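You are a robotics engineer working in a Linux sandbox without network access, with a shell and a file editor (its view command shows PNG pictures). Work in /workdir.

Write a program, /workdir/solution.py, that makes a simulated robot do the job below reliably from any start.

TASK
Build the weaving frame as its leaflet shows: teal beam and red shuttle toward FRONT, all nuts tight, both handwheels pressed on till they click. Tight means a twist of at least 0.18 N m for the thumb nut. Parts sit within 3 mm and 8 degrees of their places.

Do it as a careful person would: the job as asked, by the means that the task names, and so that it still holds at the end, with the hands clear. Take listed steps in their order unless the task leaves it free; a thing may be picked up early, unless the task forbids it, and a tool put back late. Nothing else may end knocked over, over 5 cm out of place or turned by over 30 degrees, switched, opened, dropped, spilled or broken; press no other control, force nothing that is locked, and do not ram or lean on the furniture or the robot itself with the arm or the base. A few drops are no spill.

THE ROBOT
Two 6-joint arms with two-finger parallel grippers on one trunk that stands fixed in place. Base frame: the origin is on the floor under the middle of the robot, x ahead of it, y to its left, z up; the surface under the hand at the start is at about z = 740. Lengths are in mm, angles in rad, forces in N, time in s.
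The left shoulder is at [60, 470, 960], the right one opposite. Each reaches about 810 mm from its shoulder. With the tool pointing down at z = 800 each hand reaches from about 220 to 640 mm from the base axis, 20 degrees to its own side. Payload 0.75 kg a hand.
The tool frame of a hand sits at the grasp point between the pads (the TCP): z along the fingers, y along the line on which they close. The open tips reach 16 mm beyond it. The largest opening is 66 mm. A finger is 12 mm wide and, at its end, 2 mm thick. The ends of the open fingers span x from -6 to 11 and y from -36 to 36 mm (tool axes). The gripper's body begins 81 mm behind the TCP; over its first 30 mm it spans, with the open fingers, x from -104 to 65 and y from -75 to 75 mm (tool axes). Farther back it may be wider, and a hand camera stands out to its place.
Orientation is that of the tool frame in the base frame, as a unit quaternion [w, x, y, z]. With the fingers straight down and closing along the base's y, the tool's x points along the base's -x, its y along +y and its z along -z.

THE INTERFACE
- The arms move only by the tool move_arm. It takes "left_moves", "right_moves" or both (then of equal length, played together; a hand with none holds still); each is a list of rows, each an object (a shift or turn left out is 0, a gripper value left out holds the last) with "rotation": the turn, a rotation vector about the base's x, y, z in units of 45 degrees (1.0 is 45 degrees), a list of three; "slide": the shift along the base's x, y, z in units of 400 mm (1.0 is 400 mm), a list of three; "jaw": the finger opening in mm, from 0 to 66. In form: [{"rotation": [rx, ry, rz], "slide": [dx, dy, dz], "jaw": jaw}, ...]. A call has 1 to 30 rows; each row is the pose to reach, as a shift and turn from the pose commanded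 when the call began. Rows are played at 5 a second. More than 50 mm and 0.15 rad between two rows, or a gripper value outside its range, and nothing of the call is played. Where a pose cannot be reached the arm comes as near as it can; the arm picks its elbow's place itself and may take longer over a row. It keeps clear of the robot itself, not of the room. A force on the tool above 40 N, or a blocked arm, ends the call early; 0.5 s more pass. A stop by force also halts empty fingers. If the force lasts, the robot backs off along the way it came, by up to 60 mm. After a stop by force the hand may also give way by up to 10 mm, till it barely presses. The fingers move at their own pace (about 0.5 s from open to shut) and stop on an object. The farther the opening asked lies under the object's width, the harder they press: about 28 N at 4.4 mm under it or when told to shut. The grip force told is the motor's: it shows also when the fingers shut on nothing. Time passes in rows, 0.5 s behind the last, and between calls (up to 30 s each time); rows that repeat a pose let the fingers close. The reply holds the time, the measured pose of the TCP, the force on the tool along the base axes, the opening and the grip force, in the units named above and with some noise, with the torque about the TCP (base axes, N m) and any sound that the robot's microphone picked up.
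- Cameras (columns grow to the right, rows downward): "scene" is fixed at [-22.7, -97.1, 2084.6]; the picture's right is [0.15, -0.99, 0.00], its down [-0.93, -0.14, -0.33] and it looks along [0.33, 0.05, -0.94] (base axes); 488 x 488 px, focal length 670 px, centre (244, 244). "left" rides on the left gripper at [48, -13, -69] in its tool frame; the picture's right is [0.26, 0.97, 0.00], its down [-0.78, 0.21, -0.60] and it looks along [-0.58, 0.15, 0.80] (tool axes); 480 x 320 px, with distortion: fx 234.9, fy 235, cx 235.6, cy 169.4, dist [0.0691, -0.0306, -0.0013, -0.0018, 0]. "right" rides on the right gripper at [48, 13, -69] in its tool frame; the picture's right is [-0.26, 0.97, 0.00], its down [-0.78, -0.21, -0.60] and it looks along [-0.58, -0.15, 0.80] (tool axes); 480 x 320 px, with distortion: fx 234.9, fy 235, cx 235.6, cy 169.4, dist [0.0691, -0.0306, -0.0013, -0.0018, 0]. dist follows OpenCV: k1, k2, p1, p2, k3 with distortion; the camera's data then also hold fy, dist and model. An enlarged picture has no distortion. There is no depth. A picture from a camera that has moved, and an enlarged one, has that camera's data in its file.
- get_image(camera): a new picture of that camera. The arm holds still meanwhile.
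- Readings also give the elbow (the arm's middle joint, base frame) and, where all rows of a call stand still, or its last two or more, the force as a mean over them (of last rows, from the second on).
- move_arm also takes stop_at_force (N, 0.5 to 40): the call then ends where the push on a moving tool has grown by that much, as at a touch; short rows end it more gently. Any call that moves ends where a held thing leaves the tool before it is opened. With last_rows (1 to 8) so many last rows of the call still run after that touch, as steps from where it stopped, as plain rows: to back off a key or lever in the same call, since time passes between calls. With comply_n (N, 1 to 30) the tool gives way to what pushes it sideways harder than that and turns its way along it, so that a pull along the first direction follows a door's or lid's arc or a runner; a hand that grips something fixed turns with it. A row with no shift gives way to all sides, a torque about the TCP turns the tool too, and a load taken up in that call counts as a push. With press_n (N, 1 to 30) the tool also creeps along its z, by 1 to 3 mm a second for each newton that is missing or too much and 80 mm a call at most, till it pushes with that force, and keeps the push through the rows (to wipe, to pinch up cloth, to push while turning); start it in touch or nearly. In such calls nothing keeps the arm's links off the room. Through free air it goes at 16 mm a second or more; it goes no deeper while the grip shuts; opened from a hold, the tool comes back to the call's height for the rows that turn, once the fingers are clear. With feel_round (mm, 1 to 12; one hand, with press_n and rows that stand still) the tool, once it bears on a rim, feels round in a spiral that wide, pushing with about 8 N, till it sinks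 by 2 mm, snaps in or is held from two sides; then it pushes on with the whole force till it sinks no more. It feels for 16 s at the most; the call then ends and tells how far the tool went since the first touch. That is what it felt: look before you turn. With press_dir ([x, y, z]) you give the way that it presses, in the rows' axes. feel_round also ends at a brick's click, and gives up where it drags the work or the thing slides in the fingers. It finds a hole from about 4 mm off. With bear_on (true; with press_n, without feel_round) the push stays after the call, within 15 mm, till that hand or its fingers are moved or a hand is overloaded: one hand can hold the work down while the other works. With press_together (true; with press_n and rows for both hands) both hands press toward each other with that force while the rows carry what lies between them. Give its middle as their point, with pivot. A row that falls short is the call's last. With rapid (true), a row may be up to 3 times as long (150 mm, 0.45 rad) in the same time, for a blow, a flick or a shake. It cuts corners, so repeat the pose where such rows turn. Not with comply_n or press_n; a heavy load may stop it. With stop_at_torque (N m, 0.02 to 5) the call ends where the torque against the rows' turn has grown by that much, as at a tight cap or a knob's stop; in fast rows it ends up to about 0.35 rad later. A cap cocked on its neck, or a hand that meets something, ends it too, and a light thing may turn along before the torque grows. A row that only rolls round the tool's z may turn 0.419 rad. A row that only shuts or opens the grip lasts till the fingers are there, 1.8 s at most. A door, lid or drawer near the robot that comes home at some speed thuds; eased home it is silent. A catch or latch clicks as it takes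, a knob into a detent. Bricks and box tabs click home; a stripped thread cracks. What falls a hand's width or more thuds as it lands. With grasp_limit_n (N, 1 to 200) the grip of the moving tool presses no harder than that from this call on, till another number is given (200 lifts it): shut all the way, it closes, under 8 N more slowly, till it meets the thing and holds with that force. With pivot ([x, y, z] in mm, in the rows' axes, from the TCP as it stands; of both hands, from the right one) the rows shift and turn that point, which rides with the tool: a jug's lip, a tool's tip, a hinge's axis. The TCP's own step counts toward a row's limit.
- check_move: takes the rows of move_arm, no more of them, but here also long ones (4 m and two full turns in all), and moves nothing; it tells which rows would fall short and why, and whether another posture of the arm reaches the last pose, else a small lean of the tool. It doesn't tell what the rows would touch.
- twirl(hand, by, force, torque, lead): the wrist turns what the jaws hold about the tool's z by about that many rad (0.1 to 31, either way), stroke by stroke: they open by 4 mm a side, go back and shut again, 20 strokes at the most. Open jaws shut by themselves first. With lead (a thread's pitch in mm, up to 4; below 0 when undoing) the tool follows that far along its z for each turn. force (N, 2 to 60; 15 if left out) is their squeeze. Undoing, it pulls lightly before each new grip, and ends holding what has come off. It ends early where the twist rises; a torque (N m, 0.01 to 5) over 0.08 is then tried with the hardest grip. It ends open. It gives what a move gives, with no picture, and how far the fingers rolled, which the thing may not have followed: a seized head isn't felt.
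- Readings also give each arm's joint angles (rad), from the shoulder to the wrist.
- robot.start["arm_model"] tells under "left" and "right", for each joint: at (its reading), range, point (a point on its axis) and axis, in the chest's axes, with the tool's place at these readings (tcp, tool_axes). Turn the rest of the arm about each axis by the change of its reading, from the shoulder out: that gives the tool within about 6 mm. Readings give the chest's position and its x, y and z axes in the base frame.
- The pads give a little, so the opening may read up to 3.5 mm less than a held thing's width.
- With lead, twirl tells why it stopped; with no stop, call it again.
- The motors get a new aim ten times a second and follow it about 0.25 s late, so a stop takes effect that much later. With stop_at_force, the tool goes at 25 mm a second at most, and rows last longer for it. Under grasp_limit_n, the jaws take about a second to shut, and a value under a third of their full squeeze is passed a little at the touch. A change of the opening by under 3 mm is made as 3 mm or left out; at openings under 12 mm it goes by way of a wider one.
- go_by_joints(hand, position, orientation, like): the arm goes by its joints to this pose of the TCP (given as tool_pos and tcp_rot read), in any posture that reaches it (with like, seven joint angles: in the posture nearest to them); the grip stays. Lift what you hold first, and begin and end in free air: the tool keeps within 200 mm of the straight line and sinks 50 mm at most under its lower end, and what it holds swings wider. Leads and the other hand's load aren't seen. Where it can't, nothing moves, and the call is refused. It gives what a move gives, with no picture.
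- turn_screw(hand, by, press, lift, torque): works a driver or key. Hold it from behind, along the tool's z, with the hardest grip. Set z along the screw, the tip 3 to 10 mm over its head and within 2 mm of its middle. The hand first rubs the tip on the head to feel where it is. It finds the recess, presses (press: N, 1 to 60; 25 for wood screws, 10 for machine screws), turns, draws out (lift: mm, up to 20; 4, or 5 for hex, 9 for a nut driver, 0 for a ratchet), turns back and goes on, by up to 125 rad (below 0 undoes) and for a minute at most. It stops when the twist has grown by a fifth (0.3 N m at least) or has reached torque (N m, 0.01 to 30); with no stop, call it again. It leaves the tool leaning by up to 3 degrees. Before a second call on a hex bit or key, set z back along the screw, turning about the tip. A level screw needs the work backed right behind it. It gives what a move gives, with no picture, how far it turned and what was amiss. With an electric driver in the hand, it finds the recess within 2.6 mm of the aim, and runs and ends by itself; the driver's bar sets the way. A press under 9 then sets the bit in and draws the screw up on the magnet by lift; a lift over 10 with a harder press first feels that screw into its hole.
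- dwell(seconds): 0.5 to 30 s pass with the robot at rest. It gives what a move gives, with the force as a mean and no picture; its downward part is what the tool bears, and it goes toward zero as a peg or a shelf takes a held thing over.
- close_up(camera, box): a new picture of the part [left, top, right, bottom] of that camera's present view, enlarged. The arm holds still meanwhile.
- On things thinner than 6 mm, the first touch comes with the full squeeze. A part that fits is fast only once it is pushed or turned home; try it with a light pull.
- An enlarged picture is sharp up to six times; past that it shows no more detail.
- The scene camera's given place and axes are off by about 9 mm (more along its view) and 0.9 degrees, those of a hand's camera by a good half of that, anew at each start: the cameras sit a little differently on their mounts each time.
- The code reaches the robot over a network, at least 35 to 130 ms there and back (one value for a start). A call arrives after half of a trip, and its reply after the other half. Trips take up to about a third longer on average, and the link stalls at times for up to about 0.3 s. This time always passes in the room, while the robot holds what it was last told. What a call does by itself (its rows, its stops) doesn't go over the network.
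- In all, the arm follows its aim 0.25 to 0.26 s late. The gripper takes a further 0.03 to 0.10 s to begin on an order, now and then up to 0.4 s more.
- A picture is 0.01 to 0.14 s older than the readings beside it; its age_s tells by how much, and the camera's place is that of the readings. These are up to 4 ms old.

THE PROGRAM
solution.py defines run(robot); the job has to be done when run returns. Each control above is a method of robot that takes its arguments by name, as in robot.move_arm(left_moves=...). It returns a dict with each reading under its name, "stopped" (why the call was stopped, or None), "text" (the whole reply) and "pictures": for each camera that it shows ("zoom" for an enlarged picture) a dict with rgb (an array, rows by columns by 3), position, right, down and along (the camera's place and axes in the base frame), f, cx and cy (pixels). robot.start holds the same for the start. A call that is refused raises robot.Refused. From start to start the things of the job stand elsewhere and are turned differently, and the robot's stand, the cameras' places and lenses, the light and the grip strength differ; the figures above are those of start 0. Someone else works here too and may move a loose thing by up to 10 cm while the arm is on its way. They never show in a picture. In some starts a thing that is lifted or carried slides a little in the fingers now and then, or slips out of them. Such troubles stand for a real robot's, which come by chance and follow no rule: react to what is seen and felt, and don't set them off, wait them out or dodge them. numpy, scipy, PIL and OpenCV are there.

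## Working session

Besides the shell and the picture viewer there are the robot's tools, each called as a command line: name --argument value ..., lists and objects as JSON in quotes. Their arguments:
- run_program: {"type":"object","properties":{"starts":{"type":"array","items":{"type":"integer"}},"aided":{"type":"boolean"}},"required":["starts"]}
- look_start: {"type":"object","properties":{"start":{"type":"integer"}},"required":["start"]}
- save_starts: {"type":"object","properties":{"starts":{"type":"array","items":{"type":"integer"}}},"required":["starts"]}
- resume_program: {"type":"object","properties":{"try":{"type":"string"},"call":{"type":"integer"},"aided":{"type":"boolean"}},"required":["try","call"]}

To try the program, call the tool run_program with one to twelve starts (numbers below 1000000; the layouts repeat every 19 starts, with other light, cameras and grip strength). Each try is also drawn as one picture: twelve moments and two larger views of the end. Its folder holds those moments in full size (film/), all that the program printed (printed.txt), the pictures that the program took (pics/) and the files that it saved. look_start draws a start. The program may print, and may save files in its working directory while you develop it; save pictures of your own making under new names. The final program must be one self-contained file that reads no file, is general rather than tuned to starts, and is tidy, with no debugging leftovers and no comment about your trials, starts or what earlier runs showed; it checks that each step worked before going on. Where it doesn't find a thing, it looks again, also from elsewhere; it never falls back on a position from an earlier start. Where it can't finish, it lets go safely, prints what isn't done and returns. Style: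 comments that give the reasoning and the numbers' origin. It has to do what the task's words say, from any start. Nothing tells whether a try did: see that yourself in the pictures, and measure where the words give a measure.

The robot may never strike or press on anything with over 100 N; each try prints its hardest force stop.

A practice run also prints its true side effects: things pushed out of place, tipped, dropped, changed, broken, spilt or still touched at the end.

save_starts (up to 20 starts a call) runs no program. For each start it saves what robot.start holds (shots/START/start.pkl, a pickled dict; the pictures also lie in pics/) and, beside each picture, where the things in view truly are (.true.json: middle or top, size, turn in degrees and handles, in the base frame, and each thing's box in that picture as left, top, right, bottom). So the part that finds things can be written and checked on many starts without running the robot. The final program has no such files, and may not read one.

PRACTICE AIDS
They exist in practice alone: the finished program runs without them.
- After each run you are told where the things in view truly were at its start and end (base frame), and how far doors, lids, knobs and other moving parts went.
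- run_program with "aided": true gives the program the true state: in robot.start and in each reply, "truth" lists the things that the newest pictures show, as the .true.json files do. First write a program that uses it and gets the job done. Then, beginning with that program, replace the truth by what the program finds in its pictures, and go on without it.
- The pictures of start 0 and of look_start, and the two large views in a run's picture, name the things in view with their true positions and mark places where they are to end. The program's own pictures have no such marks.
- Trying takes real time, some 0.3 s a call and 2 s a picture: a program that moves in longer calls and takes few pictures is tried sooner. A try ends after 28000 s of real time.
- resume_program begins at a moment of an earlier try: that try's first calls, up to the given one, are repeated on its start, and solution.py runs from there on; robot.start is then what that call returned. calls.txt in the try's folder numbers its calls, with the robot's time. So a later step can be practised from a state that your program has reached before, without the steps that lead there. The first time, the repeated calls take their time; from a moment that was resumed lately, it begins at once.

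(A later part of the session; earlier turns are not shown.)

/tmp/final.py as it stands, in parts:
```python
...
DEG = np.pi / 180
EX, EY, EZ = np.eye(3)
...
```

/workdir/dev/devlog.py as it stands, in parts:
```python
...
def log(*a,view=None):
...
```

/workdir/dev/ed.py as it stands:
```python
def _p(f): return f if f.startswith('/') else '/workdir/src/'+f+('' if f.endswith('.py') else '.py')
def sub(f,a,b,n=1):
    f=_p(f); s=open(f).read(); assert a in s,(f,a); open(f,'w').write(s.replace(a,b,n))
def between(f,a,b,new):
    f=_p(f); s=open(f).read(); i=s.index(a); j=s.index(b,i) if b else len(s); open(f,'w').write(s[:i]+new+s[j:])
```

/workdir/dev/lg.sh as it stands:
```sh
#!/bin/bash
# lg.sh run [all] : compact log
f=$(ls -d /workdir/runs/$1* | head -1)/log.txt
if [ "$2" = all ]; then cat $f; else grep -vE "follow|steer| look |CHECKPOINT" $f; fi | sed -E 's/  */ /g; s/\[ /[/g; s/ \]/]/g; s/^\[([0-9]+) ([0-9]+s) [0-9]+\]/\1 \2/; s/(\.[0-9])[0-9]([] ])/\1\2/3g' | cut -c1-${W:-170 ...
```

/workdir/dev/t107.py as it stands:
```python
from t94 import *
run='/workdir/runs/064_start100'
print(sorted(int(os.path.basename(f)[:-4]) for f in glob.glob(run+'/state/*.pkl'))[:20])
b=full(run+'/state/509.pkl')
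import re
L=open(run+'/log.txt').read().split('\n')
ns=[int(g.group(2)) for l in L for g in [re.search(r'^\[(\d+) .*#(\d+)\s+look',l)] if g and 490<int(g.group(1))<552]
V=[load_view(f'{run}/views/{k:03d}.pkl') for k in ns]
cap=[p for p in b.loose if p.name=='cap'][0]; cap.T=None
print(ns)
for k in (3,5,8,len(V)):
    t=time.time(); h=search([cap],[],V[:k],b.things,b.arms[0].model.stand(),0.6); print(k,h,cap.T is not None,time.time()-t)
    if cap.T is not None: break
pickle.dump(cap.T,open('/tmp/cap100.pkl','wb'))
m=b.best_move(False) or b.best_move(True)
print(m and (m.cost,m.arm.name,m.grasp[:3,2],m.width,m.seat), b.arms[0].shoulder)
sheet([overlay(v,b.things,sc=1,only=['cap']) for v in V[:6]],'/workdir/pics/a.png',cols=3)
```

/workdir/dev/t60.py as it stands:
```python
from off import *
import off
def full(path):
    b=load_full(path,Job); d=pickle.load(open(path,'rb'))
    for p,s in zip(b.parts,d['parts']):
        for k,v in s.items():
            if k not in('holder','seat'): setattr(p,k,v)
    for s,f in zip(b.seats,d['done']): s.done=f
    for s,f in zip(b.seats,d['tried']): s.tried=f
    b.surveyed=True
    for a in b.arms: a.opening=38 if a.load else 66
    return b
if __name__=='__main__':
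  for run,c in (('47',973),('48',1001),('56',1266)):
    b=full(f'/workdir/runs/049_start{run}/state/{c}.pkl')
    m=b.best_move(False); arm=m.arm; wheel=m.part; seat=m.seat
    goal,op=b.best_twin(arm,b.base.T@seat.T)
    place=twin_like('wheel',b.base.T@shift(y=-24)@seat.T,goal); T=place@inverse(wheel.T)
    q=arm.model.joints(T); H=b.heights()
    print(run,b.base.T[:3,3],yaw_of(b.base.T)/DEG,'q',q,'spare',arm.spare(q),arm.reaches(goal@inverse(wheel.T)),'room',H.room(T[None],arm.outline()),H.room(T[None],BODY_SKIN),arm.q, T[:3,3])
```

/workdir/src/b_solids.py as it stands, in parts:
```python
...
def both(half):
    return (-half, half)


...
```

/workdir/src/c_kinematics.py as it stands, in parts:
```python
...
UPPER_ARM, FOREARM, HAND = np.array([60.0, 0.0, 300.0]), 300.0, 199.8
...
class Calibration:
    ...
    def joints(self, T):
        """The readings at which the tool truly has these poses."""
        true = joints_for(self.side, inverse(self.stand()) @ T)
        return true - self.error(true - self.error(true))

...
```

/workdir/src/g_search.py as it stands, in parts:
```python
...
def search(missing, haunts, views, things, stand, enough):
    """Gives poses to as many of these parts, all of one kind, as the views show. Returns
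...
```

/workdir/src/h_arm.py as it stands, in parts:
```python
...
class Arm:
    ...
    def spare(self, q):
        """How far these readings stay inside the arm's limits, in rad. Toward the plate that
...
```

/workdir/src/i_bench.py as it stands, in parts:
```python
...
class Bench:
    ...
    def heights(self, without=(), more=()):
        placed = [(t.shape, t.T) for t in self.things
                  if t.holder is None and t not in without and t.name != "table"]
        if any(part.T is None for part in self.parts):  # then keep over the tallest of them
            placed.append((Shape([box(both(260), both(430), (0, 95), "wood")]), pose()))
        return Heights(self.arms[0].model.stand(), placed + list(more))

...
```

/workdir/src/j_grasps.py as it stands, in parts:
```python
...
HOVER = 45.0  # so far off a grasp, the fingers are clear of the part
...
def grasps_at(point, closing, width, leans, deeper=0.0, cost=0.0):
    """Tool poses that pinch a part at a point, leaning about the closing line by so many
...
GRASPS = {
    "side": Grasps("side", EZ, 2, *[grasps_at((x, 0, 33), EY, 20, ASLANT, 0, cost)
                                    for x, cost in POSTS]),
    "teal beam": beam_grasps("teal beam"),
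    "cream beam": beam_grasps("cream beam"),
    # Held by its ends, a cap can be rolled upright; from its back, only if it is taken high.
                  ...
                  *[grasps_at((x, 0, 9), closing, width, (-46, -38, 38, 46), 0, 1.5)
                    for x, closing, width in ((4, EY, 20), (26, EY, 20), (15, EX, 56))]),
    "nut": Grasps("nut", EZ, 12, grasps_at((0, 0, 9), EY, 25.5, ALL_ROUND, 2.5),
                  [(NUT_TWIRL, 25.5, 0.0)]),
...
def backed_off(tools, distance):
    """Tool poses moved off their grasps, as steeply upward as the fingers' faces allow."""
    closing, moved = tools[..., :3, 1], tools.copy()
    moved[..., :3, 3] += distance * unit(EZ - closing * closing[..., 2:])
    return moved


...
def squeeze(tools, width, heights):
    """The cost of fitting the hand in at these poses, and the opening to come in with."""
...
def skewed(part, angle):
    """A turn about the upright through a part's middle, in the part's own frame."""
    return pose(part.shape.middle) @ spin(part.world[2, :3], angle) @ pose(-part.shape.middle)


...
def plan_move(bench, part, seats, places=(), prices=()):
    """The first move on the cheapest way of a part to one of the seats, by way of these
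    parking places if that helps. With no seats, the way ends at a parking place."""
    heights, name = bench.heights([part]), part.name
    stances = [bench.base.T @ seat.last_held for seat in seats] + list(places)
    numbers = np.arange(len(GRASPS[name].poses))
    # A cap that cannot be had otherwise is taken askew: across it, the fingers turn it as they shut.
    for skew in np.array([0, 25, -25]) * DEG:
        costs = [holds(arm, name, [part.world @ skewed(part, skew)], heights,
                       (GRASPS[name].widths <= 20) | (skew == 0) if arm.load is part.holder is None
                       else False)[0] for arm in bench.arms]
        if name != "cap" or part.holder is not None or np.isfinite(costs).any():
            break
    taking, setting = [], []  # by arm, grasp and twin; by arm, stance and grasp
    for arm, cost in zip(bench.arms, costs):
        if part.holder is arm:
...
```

```bash
cd /workdir; cat src/h_arm.py
```

```text
# ======================================================================================
# Moving an arm. Paths are lists of joint readings, one for each row of move_arm.
# ======================================================================================

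# The arm model's ranges, less room for slack and zero errors; these limits also keep elbow and
# wrist from going straight, where the controller loses its way.
SAFE_LOW = np.array([-1.5, -1.5, 0.45, -2.0, 0.35, -2.98])
SAFE_HIGH = np.array([2.2, 1.19, 2.9, 2.0, 2.1, 2.98])
# The controller keeps the hand 29 mm off the edge (x, z) of the arms' plate, by check_move.
PLATE_EDGE, PLATE_MARGIN = np.array([152.0, 831.0]), 31.0
HAND_CORNERS = np.r_[BODY.corners, list(itertools.product((-2, 8), both(35), [FINGER_TIP]))]
# N m for each rad that a joint's aim leads, from the forces read with the hand held fast.
STIFFNESS = np.array([83.0, 240.0, 245.0, 50.0, 100.0, 30.0])
RUB = 4.0  # N; the frame slides at 9
WIDEST = 66.0
WHOLE_PICTURE = [0, 0, 480, 320]
# In some postures an arm is a millimetre or two off its calibration.
POSTURE_DOUBT = np.diag([0.8 ** 2] * 3 + [0.002 ** 2] * 3)


def slack(q):
    """A joint sags under the arm's weight and sticks till its aim is well ahead. The lead
    (aim less reading) at the middle of that band and the band's half width, as measured
    by reversing each joint in many postures."""
    return (np.array([0, -12 - 13 * q[1], -9.5, 8 * q[3], 0, 0]) / 1000,
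            np.array([4.3, 9.5 + 6.5 * q[1], 8.5, 3, 2.4, 6]) / 1000)


class Trouble(Exception):
    """A step did not come out as it should. A thing or a place may be named that is in doubt."""

    def __init__(self, message, suspect=None, place=None):
        super().__init__(message)
        self.suspect, self.place = suspect, place


class Arm:
    def __init__(self, robot, name):
        self.robot, self.name = robot, name
        self.side = 1 if name == "left" else -1
        self.model = Calibration(self.side, pose())  # in the robot's frame, till the mat is found
        self.other = self.load = self.tint = None
        self.heard = []
        self.bias = pose()  # what the last picture added to the calibration, for moves near by
        self.read(robot.start)
        self.aim = self.q + slack(self.q)[0]  # the robot does not tell it, so it is reckoned

    def read(self, reply):
        # The robot lists a dummy third joint. Its angles come in steps of 1.5 mrad; the
        # tool's place comes in steps of 0.1 mm, and refines them.
        q = np.delete(np.array(reply[self.name + "_joint angles"], float), 2)
        rotation = Rotation.from_quat(np.roll(reply[self.name + "_tcp_rot"], -1)).as_matrix()
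        T = links(self.side, q)[3]
        slopes = gap(T, links(self.side, q + 1e-5 * np.eye(6))[3]) / 1e-5
        weighted = slopes / np.repeat([0.05, 0.0006], 3) ** 2
        self.q = q + np.linalg.solve(weighted @ slopes.T + np.eye(6) / 0.0005 ** 2,
                                     weighted @ gap(T, pose(reply[self.name + "_tool_pos"], rotation)))
        self.opening = reply[self.name + "_width"]
        self.force, self.torque = (self.model.stand()[:3, :3] @ reply[self.name + key]
                                   for key in ("_ft_force", "_wrist_torque"))

    def sense(self):
        """After a stop, the robot has moved its aim. The force and the torque that it reads
        come from the motors, and so tell how far each aim leads."""
        self.aim = self.q + slack(self.q)[0] - self.leads(np.zeros(3), self.force, self.torque)

    def slopes(self, point):
        """How a point of the tool frame shifts, and the tool turns, with each joint."""
        tools = self.bias @ self.model.tool(np.r_[[self.q], self.q + 1e-5 * np.eye(6)]) @ pose(point)
        return gap(tools[0], tools[1:]).T / 1e-5

    def leads(self, point, force, torque=np.zeros(3)):
        """The joints are springs: how far their aims have to lead, so that a point of the tool
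        frame pushes with that force, and in no other direction."""
        slopes = self.slopes(point)
        return (force @ slopes[:3] / 1000 + torque @ slopes[3:]) / STIFFNESS

    @property
    def tool(self):
        return self.bias @ self.model.tool(self.q)

    @property
    def shoulder(self):
        return carry(self.model.stand(), SHOULDER * (1, self.side, 1))

    def spare(self, q):
        """How far these readings stay inside the arm's limits, in rad. Toward the plate that
        carries the arms, 150 mm count as one."""
        _, elbow, wrist, tool = links(self.side, q)
        forearm = carry(self.model.stand(), np.linspace(elbow[..., :3, 3], wrist[..., :3, 3], 6))
        fouls = ((forearm[..., 0] > CUPBOARD[0] - 20) & (forearm[..., 1] < CUPBOARD[1] + 20)).any(0)
        hand = HAND_CORNERS @ tool[..., [0, 2], :3].swapaxes(-1, -2) + tool[..., None, [0, 2], 3]
        off_plate = np.linalg.norm((hand - PLATE_EDGE).clip(0), axis=-1).min(-1) - PLATE_MARGIN
        return np.minimum(np.minimum(q - SAFE_LOW, SAFE_HIGH - q).min(-1), off_plate / 150) - 9 * fouls

    def reaches(self, poses):
        return self.spare(self.model.joints(poses))

    def outline(self):
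        """Points on the hand and its load, in the tool frame."""
        parts = [BODY_SKIN, finger_points(self.opening)]
        if self.load is not None:
            parts.append(carry(self.load.T, SKINS[self.load.name]))
        return np.concatenate(parts)

    def off_other(self, poses, points):
        """How near these points of the tool frame come to the other hand, at each pose."""
        T = inverse(self.other.tool) @ poses
        moved = points[::3] @ T[:, :3, :3].swapaxes(1, 2) + T[:, None, :3, 3]
        beyond = [np.maximum(solid.corners.min(0) - moved, moved - solid.corners.max(0)).clip(0)
                  for solid in BODY.solids + fingers_shape(self.other.opening).solids]
        return np.linalg.norm(beyond, axis=-1).min((0, 2))

    def off_other_arm(self, q):
        """How near the middle lines of the two forearms and wrists come, at these readings."""
        def spine(arm, q):
            _, elbow, wrist, tool = (T[..., :3, 3] for T in links(arm.side, q))
            return np.r_[np.linspace(elbow, wrist, 5), np.linspace(wrist, tool, 5)[1:3]]

        between = spine(self, q)[:, :, None] - spine(self.other, self.other.q)
        return np.linalg.norm(between, axis=3).min((0, 2))

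    def riders(self, tool):
        riders = [(Thing("fingers", fingers_shape(self.opening)), tool)]
        return riders + ([] if self.load is None else [(self.load, tool @ self.load.T)])

    def rows(self, aims, jaw=None):
        steps = gap(links(self.side, self.aim)[3], links(self.side, np.array(aims))[3])
        self.aim = aims[-1]
        grip = {} if jaw is None else {"jaw": float(np.clip(jaw, 0, WIDEST))}
        return [{"slide": list(step[:3] / 400), "rotation": list(step[3:] / (np.pi / 4)), **grip}
                for step in steps]

    def listen(self, reply):
        for line in reply["text"].splitlines():
            if line.startswith("heard"):
                self.heard += re.findall("snap|click|pop", line)
        return reply

    def note(self, reply):
        """Takes in a reply's readings for both arms."""
        for arm in (self, self.other):
            arm.read(reply)
        return self.listen(reply)

    def play(self, aims, jaw=None, others=(), **options):
        """Runs through these aims, in as many calls as it takes, unless a call is stopped.
        The other arm's aims, if there are any, are played together with them."""
        arms = {self: aims, self.other: others} if len(others) else {self: aims}
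        for first in range(0, len(aims), 30):
            before = {arm: arm.aim for arm in arms}
            rows = {arm.name + "_moves": arm.rows(some[first:first + 30], jaw)
                    for arm, some in arms.items()}
            try:
                reply = self.note(self.robot.move_arm(**rows, **options))
            except self.robot.Refused as refusal:
                for arm in arms:
                    arm.aim = before[arm]
                raise Trouble(f"a move was refused: {refusal}") from None
            if reply["stopped"] or "out of reach" in reply["text"]:
                for arm in arms:
                    arm.sense()
            if reply["stopped"]:
                break
        return reply

    def aims(self, path, edge=None):
        """Aims for a path: each joint is led to the edge of its band, the way it is going.
        Also returns the edges at the end."""
        middle, half = slack(self.q)
        edge = (self.aim - self.q - middle) / half if edge is None else edge
        edge, last, aims = np.clip(edge, -1, 1), self.q, []
        for q in path:
            edge, last = np.clip(edge + (q - last) / 0.003, -1, 1), q
            middle, half = slack(q)
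            aims.append(q + middle + edge * half)
        return aims, edge

    def follow(self, path, jaw=None):
        """Runs a path through free air."""
        (aims, edge), start = self.aims(path), self.q
        # An arm that has been pushed away may stand more than a row's length off its aim.
        aims[:1] = np.linspace(self.aim, aims[0], 2 + int(np.abs(aims[0] - self.aim).max() / 0.07))[1:]
        reply = self.play(aims, jaw)
        # Near full stretch, the controller falls behind its rows.
        behind = size_of(gap(links(self.side, self.q)[3], links(self.side, path[-1])[3]))[0]
        if not reply["stopped"] and behind > 5:
            log('   lagging', gap(self.tool, self.bias @ self.model.tool(path[-1])) * [1, 1, 1, 1e3, 1e3, 1e3], self.q)  #DEV
            reply = self.play([self.aim] * 5)
        if not reply["stopped"] and np.linalg.norm(self.force * (1, 1, 2)) < 16:
            # A joint that has come along freely is at its band's edge; that corrects the reckoning.
            middle, half = slack(self.q)
            self.aim = np.where(np.abs(self.q - start) > 0.006, self.q + middle + edge * half, self.aim)
        log('   follow', self.name, len(path), gap(self.tool, self.bias @ self.model.tool(path[-1])) * [1, 1, 1, 1e3, 1e3, 1e3], self.force)  #DEV
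        return reply

    def paced(self, knots, pace):
        """A path through joint knots, eased at both ends. pace: mm a row at the most; a turn
        of 0.1 rad counts as 36 mm, which keeps rows within 50 mm and 0.15 rad."""
        knots = np.array([self.q] + list(knots))
        fine = np.concatenate([np.linspace(a, b, 2 + int(np.abs(b - a).max() / 0.03))[1:]
                               for a, b in zip(knots, knots[1:])])
        fine = np.r_[[self.q], fine]
        tools = links(self.side, fine)[3]
        steps = gap(tools[:-1], tools[1:])
        lengths = np.maximum(np.linalg.norm(steps[:, :3], axis=1),
                             360 * np.linalg.norm(steps[:, 3:], axis=1)) + 1e-9
        way = np.r_[0, np.cumsum(lengths)]
        count = int(np.ceil(way[-1] / pace)) + 2 * (way[-1] > 12)
        speeds = np.minimum(np.minimum(np.arange(count) + 1, count - np.arange(count)) / 2.5, 1)
        marks = np.cumsum(speeds) / speeds.sum() * way[-1]
        return np.stack([np.interp(marks, way, column) for column in fine.T], 1)

    def straight(self, *poses):
        """Joint knots along straight lines through these tool poses."""
        knots = []
        for start, end in zip((self.tool,) + poses, poses):
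            step = gap(start, end)
            shares = np.linspace(0, 1, 2 + int(max(size_of(step)) / 8))[1:]
            knots += [nudge(start, step * share) for share in shares]
        return self.model.joints(inverse(self.bias) @ np.array(knots))

    def line(self, *poses, pace=20.0):
        return self.follow(self.paced(self.straight(*poses), pace))

    def jog(self, change, rows=1):
        """Adds to the aim of each joint."""
        return self.play(np.linspace(self.aim, self.aim + change, rows + 1)[1:])

    @property
    def rolled(self):
        """The hand's turn about its own axis, clockwise as seen from behind."""
        return -self.side * self.q[5]

    def roll(self, by):
        return self.jog(-self.side * by * np.eye(6)[5], int(abs(by) / 0.4) + 1)

    def ease(self):
        """Takes the aim back to where the arm is, so that it stops pushing."""
        change = self.q + slack(self.q)[0] - self.aim
        return self.jog(change, 3 + int(np.abs(change).max() / 0.04))

    def home_in(self, T, within=2.5, tries=4):
        """Corrects the pose till the readings put the tool that near. Returns the miss."""
        for _ in range(tries):
            far, turned = size_of(gap(self.tool, T))
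            if far < within and turned < within / 2:
                break
            self.line(T)
        return size_of(gap(self.tool, T))[0]

    def fine(self, point, steps):
        """Joint changes that shift a point of the tool frame, and turn the tool about the
        upright, by steps of (x, y, z, turn). Waist and elbow stick within 3 to 4 mm, so they
        are left alone: the shoulder sets the height, and the light wrist does the rest."""
        free = np.eye(6)[[1, 3, 4, 5]]
        return steps @ np.linalg.inv(self.slopes(point)[[0, 1, 2, 5]] @ free.T).T @ free

    def steer(self, T, point, rise=False):
        """One fine step that brings a point of the tool frame, and the tool's turn about the
        upright, to where they are at pose T."""
        miss = gap(self.tool @ pose(point), T @ pose(point))[[0, 1, 2, 5]]
        log('   steer', gap(self.tool @ pose(point), T @ pose(point)) * [1, 1, 1, 1e3, 1e3, 1e3], 1e3 * (self.aim - self.q), self.force)  #DEV
        miss[2] = miss[2] if rise else min(miss[2], 0)
        change = self.fine(point, miss * (0.7, 0.7, 0.8, 0.7))  # the wrist creeps on a little
        # To reverse, the shoulder's aim has to cross its whole band first.
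        middle, half = slack(self.q)
        lead, way = (self.aim - self.q - middle)[1], -np.sign(miss[2])
        if lead * way < 0 and abs(miss[2]) > 0.1:
            change[1] += 0.8 * way * half[1] - lead
        return self.jog(change)

    def rub(self, start, point, way, steps, onward):
        """Pushes the load lightly that way, while a point of the tool frame goes through steps of
        (x, y, z, turn) from where it is at these readings. onward: where each step is heading."""
        middle, half = slack(start)
        edges = np.clip(self.fine(point, np.c_[onward + 0.6 * way, 0 * steps[:, 0]]) / 0.0006, -1, 1)
        # The soft arm would only bend, were it not led on against the load's friction.
        forces = RUB * (way + 0.25 * onward / np.linalg.norm(onward, axis=1, keepdims=True).clip(1))
        self.play(start + self.fine(point, steps) + middle + edges * half + self.leads(point, forces))

    def feel_in(self, point, way, wag=0.0, calls=3):
        """The load stands on the rim of its hole or slot. Rubs a point of the tool frame round in
        a spiral, its turns 0.7 mm apart, till it sinks that way. With wag, it also turns to and
        fro by so many rad for each mm. Returns whether it sank."""
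        start, spot = self.q, carry(self.tool, point)
        across = unit(np.cross(way, (1, 1, 1)))
        across = np.array([across, np.cross(way, across)])
        for turns in np.linspace(0, 6, 73)[1:].reshape(3, -1, 1)[:calls]:
            angles, radii = 2 * np.pi * turns, 0.7 * turns
            steps = np.c_[radii * np.c_[np.cos(angles), np.sin(angles)] @ across,
                          wag * radii * np.sin(0.63 * angles)]
            self.rub(start, point, way, steps, radii * np.c_[-np.sin(angles), np.cos(angles)] @ across)
            sunk = (carry(self.tool, point) - spot) @ way > 2.5
            log('  rubbed', radii[-1], carry(self.tool, point) - spot, steps[-1], self.force)  #DEV
            if sunk:
                break
        self.ease()
        return sunk

    def slide(self, point, by, drop):
        """Rubs the load along whatever it stands on, 2 mm a call, till it has gone so far or sunk
        so far. Returns whether it was held back first: then the hand lags or is levered up."""
        start, spot, calls = self.q, carry(self.tool, point), int(np.linalg.norm(by) / 2) + 1
        for shares in np.linspace(0, 1, 4 * calls + 1)[1:].reshape(calls, 4, 1):
            self.rub(start, point, -EZ, shares * np.r_[by, 0], by + 0 * shares)
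            gone = carry(self.tool, point) - spot
            held = gone[2] > 1 or np.linalg.norm((shares[-1] * by - gone)[:2]) > 4.5
            log('   sliding', shares[-1] * by, gone, self.force)  #DEV
            if held or gone[2] < -drop:
                break
        log('  slid', by, gone, held, self.force)  #DEV
        self.ease()
        return held

    def grip(self, opening):
        return self.play([self.aim], jaw=opening)

    def shoot(self, box=WHOLE_PICTURE):
        """An enlarged picture has no distortion, so even the whole view is taken as one."""
        return self.listen(self.robot.close_up(camera=self.name, box=list(box)))["pictures"]["zoom"]

    def look(self, picture=None):
        """A view from where the hand is, placed by the mat's grid where it shows. Every
        such view also improves the arm's calibration."""
        picture = self.shoot() if picture is None else picture
        # The camera's given pose is finer than the joint readings, which are rounded.
        self.q = joints_for(self.side, camera_pose(picture) @ inverse(nominal_mount(self.side)))
        view = View(picture, self.model.camera(self.q), self.tint)
        self.tint, expected = view.tint, view.T
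        spread = self.model.camera_doubt(self.q)
        unsure = np.trace(spread[:3, :3]) > 2.0 ** 2  # then it may be half a cell off
        doubt = trace_grid(view, 25 * spread) if np.trace(spread[3:, 3:]) < 0.012 ** 2 else None
        if doubt is None and unsure:
            view.T = guess_from_grid(view)
            doubt = trace_grid(view, np.diag([10.0 ** 2] * 3 + [0.05 ** 2] * 3))
        if doubt is not None and unsure:
            count_cells(view, expected, spread + doubt)
        miss = gap(expected, view.T)
        view.placed = doubt is not None and miss @ np.linalg.solve(spread + doubt, miss) < 120
        if view.placed:
            self.model.learn(self.q, view.T, doubt)
            expected = self.model.camera(self.q)
            share = POSTURE_DOUBT @ np.linalg.inv(POSTURE_DOUBT + doubt)
            self.bias = nudge(expected, share @ gap(expected, view.T)) @ inverse(expected)
        view.T = self.bias @ self.model.camera(self.q)
        view.riders = self.riders(self.tool) + self.other.riders(self.other.tool)
        view.riders.append((Thing("body", BODY), self.other.tool))
        log('look', self.name, view.placed, np.round(miss * [1, 1, 1, 1e3, 1e3, 1e3], 1), doubt is not None and round(float(miss @ np.linalg.solve(spread + doubt, miss))), np.trace(spread[:3, :3]) ** .5, view=view)  #DEV
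        return view
```

```bash
cd /workdir/dev; cat > t108.py <<'EOF'
from t94 import *
run='/workdir/runs/064_start100'
b=full(run+'/state/509.pkl')
cap=[p for p in b.loose if p.name=='cap'][0]; cap.T=pickle.load(open('/tmp/cap100.pkl','rb'))
arm=b.arms[0]; H=b.heights([cap]); g=GRASPS['cap']
for skew in (0,25,-25,35,-35):
    tools=cap.T@skewed(cap,skew*DEG)@g.poses
    able=(tools[:,2,2]<-0.55)&(np.abs(tools[:,2,1])<0.55)&(g.widths<=20)
    q=arm.model.joints(np.array([tools,backed_off(tools,HOVER)]))
    k=np.flatnonzero(able); k=k[np.argsort(-q[0,k,2])[:3]]
    for i in k: print(skew,g.widths[i],tools[i,:3,2].round(2),q[0,i].round(2),arm.spare(q[0,i]).round(2),squeeze(tools[i:i+1],g.widths[i],H), np.linalg.norm(tools[i,:3,3]-HAND*tools[i,:3,2]-arm.shoulder).round())
EOF
python t108.py
```

```text
0 12 [-0.39  0.6  -0.7 ] [ 0.35  1.38  0.33 -0.54  2.01 -0.74] -0.19 (array([inf]), array([0.])) 838.0
0 12 [-0.39  0.6  -0.7 ] [ 0.34  1.38  0.33 -0.55  2.02  2.39] -0.19 (array([inf]), array([0.])) 834.0
0 12 [-0.27  0.43 -0.86] [ 0.31  1.34  0.33 -0.38  1.84 -0.72] -0.15 (array([inf]), array([0.])) 802.0
25 12 [ 0.59 -0.37 -0.71] [0.12 1.22 0.72 0.59 0.54 2.28] -0.03 (array([inf]), array([0.])) 585.0
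25 12 [ 0.59 -0.37 -0.71] [ 0.12  1.24  0.67  0.55  0.56 -0.82] -0.05 (array([0.]), array([30.])) 589.0
25 12 [-0.6   0.38 -0.7 ] [ 0.27  1.38  0.33 -0.29  2.15 -0.35] -0.19 (array([inf]), array([0.])) 869.0
-25 12 [-0.1   0.71 -0.7 ] [ 0.4   1.39  0.33 -0.72  1.8  -1.07] -0.2 (array([inf]), array([0.])) 786.0
-25 12 [-0.1   0.71 -0.7 ] [ 0.4   1.38  0.33 -0.72  1.8   2.07] -0.19 (array([inf]), array([0.])) 784.0
-25 12 [-0.07  0.5  -0.86] [ 0.35  1.34  0.33 -0.5   1.68 -1.09] -0.15 (array([inf]), array([0.])) 763.0
35 12 [ 0.65 -0.27 -0.71] [0.16 1.17 0.82 0.39 0.39 2.59] 0.02 (array([inf]), array([0.])) 576.0
35 12 [ 0.65 -0.27 -0.71] [ 0.16  1.18  0.78  0.36  0.42 -0.52] 0.01 (array([0.]), array([30.])) 580.0
35 12 [-0.66  0.27 -0.7 ] [ 0.24  1.38  0.33 -0.17  2.18 -0.18] -0.19 (array([inf]), array([0.])) 875.0
-35 12 [ 0.03  0.71 -0.7 ] [ 0.42  1.39  0.33 -0.77  1.69 -1.18] -0.2 (array([inf]), array([0.])) 761.0
-35 12 [ 0.03  0.71 -0.7 ] [ 0.41  1.39  0.33 -0.77  1.69  1.95] -0.2 (array([inf]), array([0.])) 759.0
-35 12 [ 0.02  0.51 -0.86] [ 0.37  1.35  0.33 -0.53  1.61 -1.23] -0.16 (array([inf]), array([0.])) 745.0
```

```bash
cd /workdir/dev; cat > /tmp/x.py <<'EOF'
from ed import *
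sub('j_grasps','''                    for x, closing, width in ((4, EY, 20), (26, EY, 20), (15, EX, 56))]),
''','''                    for x, closing, width in ((4, EY, 20), (26, EY, 20), (15, EX, 56))],
                  *[grasps_at((x, y, z), EZ, width, both(lean), 0, 1.5)
                    for x, z, width in ((-3, 6, 12), (29, 3, 18)) for y, lean in ((-3, 44), (3, 136))]),
''')
sub('j_grasps','np.array([0, 25, -25]) * DEG','np.array([0, 20, -20, 33, -33]) * DEG')
EOF
PYTHONPATH=. python /tmp/x.py; python t107.py | tail -1; W=150 ./lg.sh 064_start103 all | awk '$1>=1273 && $1<1396' | grep -v -E "follow|steer|odd|CHECK|measure base| look " | head -60
```

```text
(np.float64(15.521204946880108), 'left', array([-0.65303207, -0.71994448,  0.23500862]), np.int64(18), None) [-413.25860045  450.38325484  211.02670919]
1273 1832s measure shed stick 1 tries 12 0.53 [1.93 2.4 -4.6 79.9 -34.7 34.9]
1273 1832s ends [np.float64(0.73), np.float64(0.7), np.float64(0.75), np.float64(0.68), np.float64(0.76)] [-2.09 -8.92 -1.2 -12.0 -82.3 -31.2]
1273 1832s peck 2 height 7.55 True [-2.45 -6.9 -7.5 -80.4 27.0 -20.2]
1294 1852s lowered 7.46 of 0.0 owed 8.47 [0.2 -0.5 -7.4 11.7 -0.8 -0.2] [-4.6 -6.9 7.2]
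1295 1854s sliding [0.54 1.92 -0.] [0.3 1. 0.0] [-1.3 -4.1 8.2]
1296 1855s sliding [1.09 3.85 -0.] [0.6 1.9 -0.2] [-3.3 -4.2 6.0]
1297 1856s sliding [1.63 5.77 -0.] [1.2 3.2 -0.1] [-4.2 -7.3 8.5]
1297 1856s slid [1.63 5.77 -0.] [1.2 3.2 -0.1] False [-4.2 -7.3 8.5]
1305 1863s lowered 7.1 of 0 owed 9.04 [-0.91 -1.2 -7.1 -2.0 0.0 0.4] [0.6 -1.7 8.9]
1306 1864s sliding [-0.48 -1.71 0.] [-0.6 -0.6 -0.0] [4.0 5.9 0.3]
1307 1866s sliding [-0.97 -3.41 0.] [-1.1 -2.6 0.1] [2.2 3.3 1.3]
1308 1867s sliding [-1.45 -5.12 0.] [-2.4 -5.0 0.3] [-0.1 1. 1.4]
1309 1868s sliding [-1.93 -6.83 0.] [-2.5 -6.1 0.4] [0.6 1.4 1.0]
1310 1870s sliding [-2.41 -8.54 0.] [-3.0 -7.0 0.7] [1.5 4.8 0.6]
1311 1871s sliding [-2.9 -10.24 0.] [-3.94 -9.7 0.9] [2.9 4.4 0.1]
1312 1873s sliding [-3.38 -11.95 0.] [-4.0 -12.0 0.9] [1.8 3.8 1.7]
1312 1873s slid [-3.38 -11.95 0.] [-4.0 -12.0 0.9] False [1.8 3.8 1.7]
1321 1880s lowered 8.39 of 0 owed 11.17 [-0.2 -0.1 -8.3 1.8 1.6 -1.5] [-2.6 -2.8 3.7]
1322 1882s sliding [0.53 1.89 -0.] [-0. 1.2 -0.2] [-1.3 -3.4 7.4]
1323 1883s sliding [1.07 3.78 -0.] [0.8 2.5 -0.3] [-1.9 -4.6 6.8]
1324 1884s sliding [1.6 5.67 -0.] [1.6 5.46 -0.7] [-0.6 -2.9 5.1]
1325 1886s sliding [2.14 7.55 -0.] [2.2 6.6 -0.7] [-0.4 -0.9 6.2]
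1326 1887s sliding [2.67 9.44 -0.] [2.9 8.4 -0.9] [-0.4 -1.7 5.4]
1327 1888s sliding [3.21 11.33 -0.] [2.9 9.5 -1.1] [-4.4 -7.3 6.8]
1328 1890s sliding [3.74 13.22 -0.] [4.0 12.1 -1.6] [-0.3 -0.5 7.7]
1329 1891s sliding [4.27 15.11 -0.] [4.0 13.2 -1.5] [-2.3 -5.3 5.8]
1330 1892s sliding [4.81 17. -0.] [4.52 14.7 -5.9] [-1.5 -2.7 5.5]
1330 1892s slid [4.81 17. -0.] [4.52 14.7 -5.9] False [-1.5 -2.7 5.5]
1335 1897s lowered 2.11 of 0 owed 6.09 [-0.1 0.0 -2.1 0.8 -0.5 0.0] [-2.8 -6.4 7.2]
1336 1898s sliding [-0.51 -1.79 0.] [-0.7 -1.2 0.0] [4.4 6.7 0.2]
1337 1899s sliding [-1.01 -3.58 0.] [-1.1 -1.5 0.6] [4.3 6.9 -2.8]
1338 1901s sliding [-1.52 -5.36 0.] [-1.4 -2.1 0.8] [4.5 7.5 -1.7]
1339 1902s sliding [-2.02 -7.15 0.] [-1.4 -2.3 1.1] [4.7 8.7 -2.7]
1339 1902s slid [-4.55 -16.09 0.] [-1.4 -2.3 1.1] True [4.7 8.7 -2.7]
1341 1904s sliding [0.46 1.64 -0.] [0.3 0.6 -2.6] [-3.2 -6.2 6.1]
1341 1904s slid [0.46 1.64 -0.] [0.3 0.6 -2.6] False [-3.2 -6.2 6.1]
1347 1910s lowered 1.99 of 0 owed 8.0 [-0.42 -0.5 -1.9 -1.6 0.7 1.2] [-3.7 -5.0 8.4]
1349 1910s measure shed stick 1 tries 8 0.59 [3.94 6.6 -5.7 219.1 -82.7 54.4]
1349 1910s ends [np.float64(0.75), np.float64(0.75), np.float64(0.72), np.float64(0.78), np.float64(0.71)] [-1.95 -8.96 -2.4 -3.5 -40.4 -21.1]
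1349 1910s peck 3 height -6.73 False [-6.25 -14.1 6.7 -207.4 72.1 -28.8]
1373 1933s lowered 0.26 of 0.0 owed 5.8 [-0.61 -1.3 -0.2 20.6 21.4 -4.1] [2.0 6.7 7.1]
1376 1937s SEATED? shed stick [[0.36, 0.28, 0.31, 0.32, 0.36, 0.32, 0.21, 0.22]]
1381 1956s SEATED? shed stick [[0.37, 0.28, 0.3, 0.32, 0.36, 0.34, 0.2, 0.22], [0.21, 0.25, 0.18, 0.21, 0.17, 0.25, 0.13, 0.16]]
1383 1964s lagging [-2.55 4.37 -2.1 4.2 1.8 8.9] [0.6 -0.6 2.1 -0. 1.5 0.6]
1386 1969s frame 0.68 [0.24 0.1 0.4 -0.2 -1.1 -2.4]
1388 1976s SEATED? shed stick [[0.35, 0.29, 0.31, 0.32, 0.36, 0.34, 0.19, 0.23], [0.21, 0.24, 0.17, 0.2, 0.17, 0.25, 0.12, 0.16], [0.21, 0.28, 0.22, 0
1390 1981s SEATED? shed stick [[0.35, 0.29, 0.3, 0.32, 0.35, 0.33, 0.18, 0.23], [0.21, 0.24, 0.17, 0.23, 0.17, 0.24, 0.13, 0.16], [0.22, 0.29, 0.22, 0
1390 1981s TROUBLE the shed stick does not sit in its place 
1394 1989s frame 0.83 [0.17 0.6 0.4 -2.5 0.9 8.4]
```

```bash
cd /workdir/dev; cat > t109.py <<'EOF'
import glob,re,sys
for run in sorted(sum((glob.glob(f'/workdir/runs/{p}_start*') for p in sys.argv[1:]),[])):
    cur=None; out=[]
    for l in open(run+'/log.txt'):
        m=re.search(r'MOVE (heddle|shuttle|shed stick) (\w)',l)
        if 'MOVE' in l or 'PLAN' in l or 'END' in l: cur=None
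        if m: cur=[m.group(1)[:3]+m.group(2).upper()]; out.append(cur)
        elif cur is not None:
            g=re.search(r'lowered ([-\d.]+) of ([-\d.]+)',l)
            if g and float(g.group(1))>float(g.group(2))+1.5: cur.append('L%.0f'%float(g.group(1)))
            if 'rubbed' in l: cur.append('r')
            if ' slid ' in l: cur.append('s')
            if re.search(r'peck \d+ height \S+ True',l) and 'peck 0' not in l: cur.append('T')
            if 'SEATED? '+cur[0][:3] in l: cur.append('?')
            if 'TROUBLE' in l: cur.append('!'); cur=None
    print(run[-3:],' | '.join(c[0]+' '+''.join(c[1:]) for c in out[:7]))
EOF
python t109.py 062 064
```

```text
t88 hedR ? | shuR L2sL2sL2?? | sheR L6sL6sL6sL6sL5rrrTL4sL4sL3sL3s???
t89 hedR L8s? | sheR L4sL4sL4sL3sL3rrrL5sL4sL3sL3sL2?? | shuR L4s????
t90 hedR L4sL2s? | shuR ?? | sheR ???
t91 hedR ? | sheR ? | shuR ???
t92 hedR L4sL4sL4sL4sL11rrrL10rL6sL4sL6sL3sL10rrrT! | hedR L3sL4sL3sL3s????! | hedL L2sL2s? | shuR ?? | sheR ??
t93 hedR ? | shuR ?? | sheR T??
t94 hedR ? | sheR T?? | shuR ???
t95 hedR L26rL2sL2sL3s? | shuR TTL5ss? | sheR ?????
t96 hedR ? | shuR L2ss?? | sheR ???
t97 hedR ? | shuR ?? | sheR ???
t98 
t99 hedR ? | shuR L11rr?? | sheR ???
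100 
101 hedR T? | sheR ? | shuR ????
102 hedR TL25rTL6sL5sL4s? | shuR TTL5s? | sheR T???
103 hedR L9rrrL36rrTL9rL4ssL4ssL3ssL3ssL3? | shuR L10rrr? | sheR TTL7sL7sL8sL2ssL2????! | sheL ! | sheL ! | sheL ! | sheL !
104 hedR ? | sheR TL12rrr?? | shuR ???
105 hedR ? | shuR L2ssL2ss?? | sheR ???
106 hedR L5ss? | sheR L13rL10rrrL5sL7ssL8ss????! | shuR TL17rL2ssss? | sheR ! | sheR L19rTTL12rrrT! | sheR L5sL5s???
107 hedR L7sL4s? | shuR L7ssL2s? | sheR ???
108 hedR L8sL6sL3s? | sheR TTL11r?? | shuR !
109 
110 hedR T? | sheR ? | shuR ???
111 hedR ? | shuR ? | sheR ??
```

```bash
cd /workdir/dev; f(){ W=130 ./lg.sh $1 all | awk -v pat="MOVE $2" '$0~pat{p++} p==1' | awk 'NR>1 && /MOVE|TROUBLE/{exit} {print}' | grep -E "measure (hed|shu|she)|peck|lowered| slid |rubbed|SEATED|MOVE" | sed -E 's/^[0-9]+ [0-9]+s //; s/measure (heddle|shuttle|shed stick) 1/m/' | head -$3; }; f 062_start88 shed 26; f 062_start89 shed 26; f 064_start103 heddle 34
```

```text
MOVE shed stick right 3.92 to [30. 0.] lean [0. 0. -1.]
m tries 0 0.87 [0.02 1.1 0.0 3.5 8.9 2.9]
m tries 2 0.72 [0.72 0.7 2.1 37.7 -0.0 -4.9]
m tries 12 0.39 [-0.24 0.5 -1.4 10.9 -0.9 -2.3]
peck 0 height 35.33 True [2.62 1.8 -35.3 -0.2 -6.2 10.7]
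lowered 15.66 of 15.5 owed 1.12 [0.5 0.8 -15.6 16.8 -7.5 -1.0] [-4. -5.2 0.7]
m tries 12 0.38 [-0.2 0.35 -1.2 1.1 0. -3.6]
peck 1 height 15.71 False [0.71 0.0 -15.7 16.0 -7.2 1.7]
lowered 6.47 of 7.5 owed 2.86 [-0.0 0.8 -6.4 27.5 -9.3 -1.0] [1.9 3.3 6.3]
m tries 12 0.4 [-0.32 0.79 -0.6 35.8 -2.8 -10.2]
peck 2 height 6.4 False [0.35 0.34 -6.4 25.9 -9.3 -3.5]
lowered 6.48 of 0.0 owed 4.88 [-0.4 0.7 -6.4 26.9 -9.6 -0.6] [-3.2 -5.9 7.1]
slid [0.45 4.98 0.] [0.2 1.9 -0.2] [-4.1 -5.4 9.8]
lowered 6.48 of 0 owed 8.1 [-0.62 -0.4 -6.4 3.4 0.3 -1.2] [-6.1 -8.3 7.1]
slid [-0.71 -7.78 -0.] [-1.0 -4.2 -0.5] [2.9 6.6 7.3]
lowered 6.16 of 0 owed 7.52 [-0.1 -0.5 -6.1 -1.9 3.1 -0.6] [1.3 2.3 11.8]
slid [0.73 8.02 0.] [0.7 5.4 -0.3] [-3.1 -7. 8.4]
lowered 5.59 of 0 owed 4.33 [0.1 -0.7 -5.5 -1.0 1.5 -0.1] [1.9 2.8 8.]
slid [-1.53 -16.76 -0.0] [-1.6 -11.5 -2.3] [1.2 4.9 1.7]
lowered 5.16 of 0 owed 4.79 [0.1 -0.9 -5.1 -2.2 1.0 -2.3] [0.4 3.2 11.5]
rubbed [1.4] [0.08 0.25 -0.1] [0.9 -0.9 0. 0.0] [2.4 4. 11.1]
rubbed [2.8] [0.51 0.76 -0.3] [1.9 -1.9 0. -0.] [-0.0 -1.3 6.7]
rubbed [4.2] [0.25 0.48 -0.5] [2.9 -2.9 0. -0.0] [-1.6 -2.4 4.5]
m tries 12 0.42 [-0.03 0.2 -0.3 -2.2 0.3 1.8]
peck 3 height 6.44 True [0.67 0.4 -6.4 73.2 -2.1 33.3]
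lowered 13.53 of 15.5 owed 0.26 [0.4 1.8 -13.5 14.6 -2.0 0.1] [-2.4 -2.7 0.1]
MOVE shed stick right 2.84 to [30. 0.] lean [0. 0. -1.]
m tries 0 0.91 [0.41 0.9 -0.1 2.7 -2.6 1.7]
m tries 1 0.75 [0.6 0.78 0.7 37.3 -0.4 2.0]
m tries 12 0.46 [0.21 0.5 0.4 2.7 -23.4 -2.5]
peck 0 height 39.56 False [0.01 2.2 -39.5 2.0 -0.0 -7.7]
lowered 15.79 of 15.5 owed 0.72 [-0.6 -0.2 -15.7 6.1 5.2 -0.8] [-0.2 -0.5 0.7]
m tries 12 0.42 [0.59 0.5 0.0 1.6 -16.0 -0.5]
peck 1 height 15.64 False [-1.87 -0.3 -15.6 4.3 4.5 -0.8]
lowered 6.25 of 7.5 owed 0 [0.8 0.54 -6.2 15.0 -3.9 0.3] [-2.0 -4.3 0.8]
m tries 12 0.41 [0.36 0.4 -0.3 1.0 -11.1 3.6]
peck 2 height 6.21 False [-0.33 0.2 -6.2 13.5 -4.6 3.1]
lowered 3.92 of 0.0 owed 6.5 [1.24 -0.3 -3.9 22.9 -5.8 -0.3] [-6.2 -5.3 7.3]
slid [4.97 0.53 -0.0] [0.0 -0.0 -0.1] [-8.1 -8.1 6.9]
lowered 3.6 of 0 owed 6.1 [0.13 -0.04 -3.6 1.4 -1.2 0.0] [-3.8 -4.5 8.1]
slid [-5. -0.53 0.01] [-0.2 -0.3 -0.0] [2.5 -1.2 4.4]
lowered 3.64 of 0 owed 9.15 [-0.1 -0.3 -3.6 5.0 -1.8 -1.2] [-4.3 -6.4 8.5]
slid [9.06 0.97 -0.0] [0.4 0.1 -0.2] [-10.8 -10.4 10.9]
lowered 3.4 of 0 owed 7.72 [-0.01 -0.2 -3.4 0.0 -0.1 -0.0] [-5.7 -8.2 9.7]
slid [-9.17 -0.98 0.0] [-0.6 -0.5 -0.] [3.7 0.7 4.3]
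lowered 3.3 of 0 owed 9.29 [-0.01 -0.6 -3.3 1.6 -0.6 -1.2] [-5.1 -5.4 9.2]
rubbed [1.4] [-0.01 -0.11 -0.0] [0.9 -0.9 0. 0.0] [0.5 0.7 9.5]
rubbed [2.8] [0.1 -0.05 -0.19] [1.9 -1.9 0. -0.] [-0.1 -0.8 8.8]
rubbed [4.2] [0.62 -0.13 -0.5] [2.9 -2.9 0. -0.0] [-1.7 -0.8 5.7]
m tries 12 0.42 [0.54 0.1 0.1 0.3 -9.7 17.2]
peck 3 height 2.96 False [2.04 1.0 -2.9 64. -1.6 20.0]
lowered 15.75 of 15.5 owed 7.07 [0.7 1.1 -15.7 11.0 0.2 2.3] [-3.4 -3.1 2.7]
MOVE heddle right 2.41 to [0. 0.] lean [0. -0.5 -0.87]
m tries 0 0.75 [0.57 -0.0 -0.3 -1.1 -10.8 1.8]
m tries 1 0.8 [1.44 0.94 9.6 2.6 2.6 -5.4]
m tries 3 0.69 [1.05 0.1 -1.4 4.7 6.9 -14.2]
peck 0 height 47.27 True [5.73 1.1 -47.2 11.4 -4.8 -13.3]
lowered 27.57 of 29.5 owed 0 [0.34 4.8 -27.5 21.1 -12.5 0.7] [-0.9 -0.8 0.1]
m tries 3 0.7 [0.89 0.28 -3.3 3.9 3.2 -8.0]
peck 1 height 19.34 False [2.74 5.5 -19.3 17.7 -14.0 2.5]
lowered 9.26 of 0.0 owed 5.38 [-0.1 -1.3 -9.2 -4.8 4.1 -3.6] [-1.4 -1.5 7.9]
rubbed [1.4] [1.1 0.24 -0.24] [0.9 -0.9 0. 0.0] [-0.0 1.0 6.3]
rubbed [2.8] [1.31 -0.4 -0.47] [1.9 -1.9 0. -0.] [1.2 5. 0.9]
rubbed [4.2] [-0.09 -2.46 -0.8] [2.9 -2.9 0. -0.0] [1.5 4.6 0.9]
m tries 12 0.52 [0.89 -2.1 0.5 -2.8 -5.0 10.1]
peck 2 height 4.44 False [0.77 4.6 -4.4 7.9 3.9 13.1]
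lowered 36.17 of 29.5 owed 11.23 [-0.1 -1.1 -36.1 3.5 -7.7 -0.6] [-0.0 1.0 5.9]
rubbed [1.4] [1.48 -0.98 -1.8] [0.9 -0.9 0. 0.0] [3.1 6.6 5.2]
rubbed [2.8] [0.44 -8.01 -8.8] [1.9 -1.9 0. -0.] [1.2 3.9 -2.2]
lowered 27.37 of 29.5 owed 0.0 [-0.62 7.2 -27.3 34.5 -11.4 1.0] [1.0 2.3 -0.3]
m tries 7 0.61 [-1.04 -7.2 0.4 -114.5 33.4 2.0]
peck 3 height 22.82 True [4.34 14.6 -22.8 147.4 -50.6 7.6]
lowered 9.16 of 0.0 owed 11.23 [-0.2 -0.8 -9.1 13.6 -23.0 -2.1] [1.5 4.5 3.9]
rubbed [1.4] [-0.4 -2.07 -5.24] [0.9 -0.9 0. 0.0] [1.0 1.3 1.9]
lowered 3.9 of 0.0 owed 10.34 [-0.88 -0.7 -3.9 17.4 -22.2 3.9] [-3.4 -7.0 7.6]
slid [1.65 5.77 -0.] [1.2 0.7 0.1] True [-9.8 -18. 15.8]
slid [-1.09 -3.8 0.] [-1.52 -2.4 -0.2] False [2.2 4.9 -0.8]
lowered 3.56 of 0 owed 11.27 [-0.7 -0.7 -3.5 1.1 7.9 0.8] [-0.9 -2.7 4.0]
slid [-2.03 -7.08 0.] [-1.3 -2.2 2.3] True [2.1 4.3 0.3]
slid [1.55 5.4 -0.] [1.57 3.4 -2.9] False [-2.6 -7.0 8.8]
lowered 3.33 of 0 owed 4.78 [-0.3 -0.0 -3.3 -0.4 0.8 -1.3] [-3.4 -8.5 7.5]
slid [2.3 8.03 -0.] [1.66 2.1 1.1] True [-8.0 -17.7 15.9]
slid [-1.1 -3.85 0.] [-1.73 -3.0 -0.5] False [2.2 4.6 -1.4]
lowered 3.11 of 0 owed 11.53 [-0.5 -1.0 -3.1 -3.6 0.2 1.9] [-1.9 -2.0 3.9]
slid [-2.85 -9.95 0.0] [-0.9 -1.9 1.8] True [3.0 6.5 1.1]
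slid [1.3 4.54 -0.] [0.91 3.2 -2.1] False [-3.2 -8.3 8.9]
```

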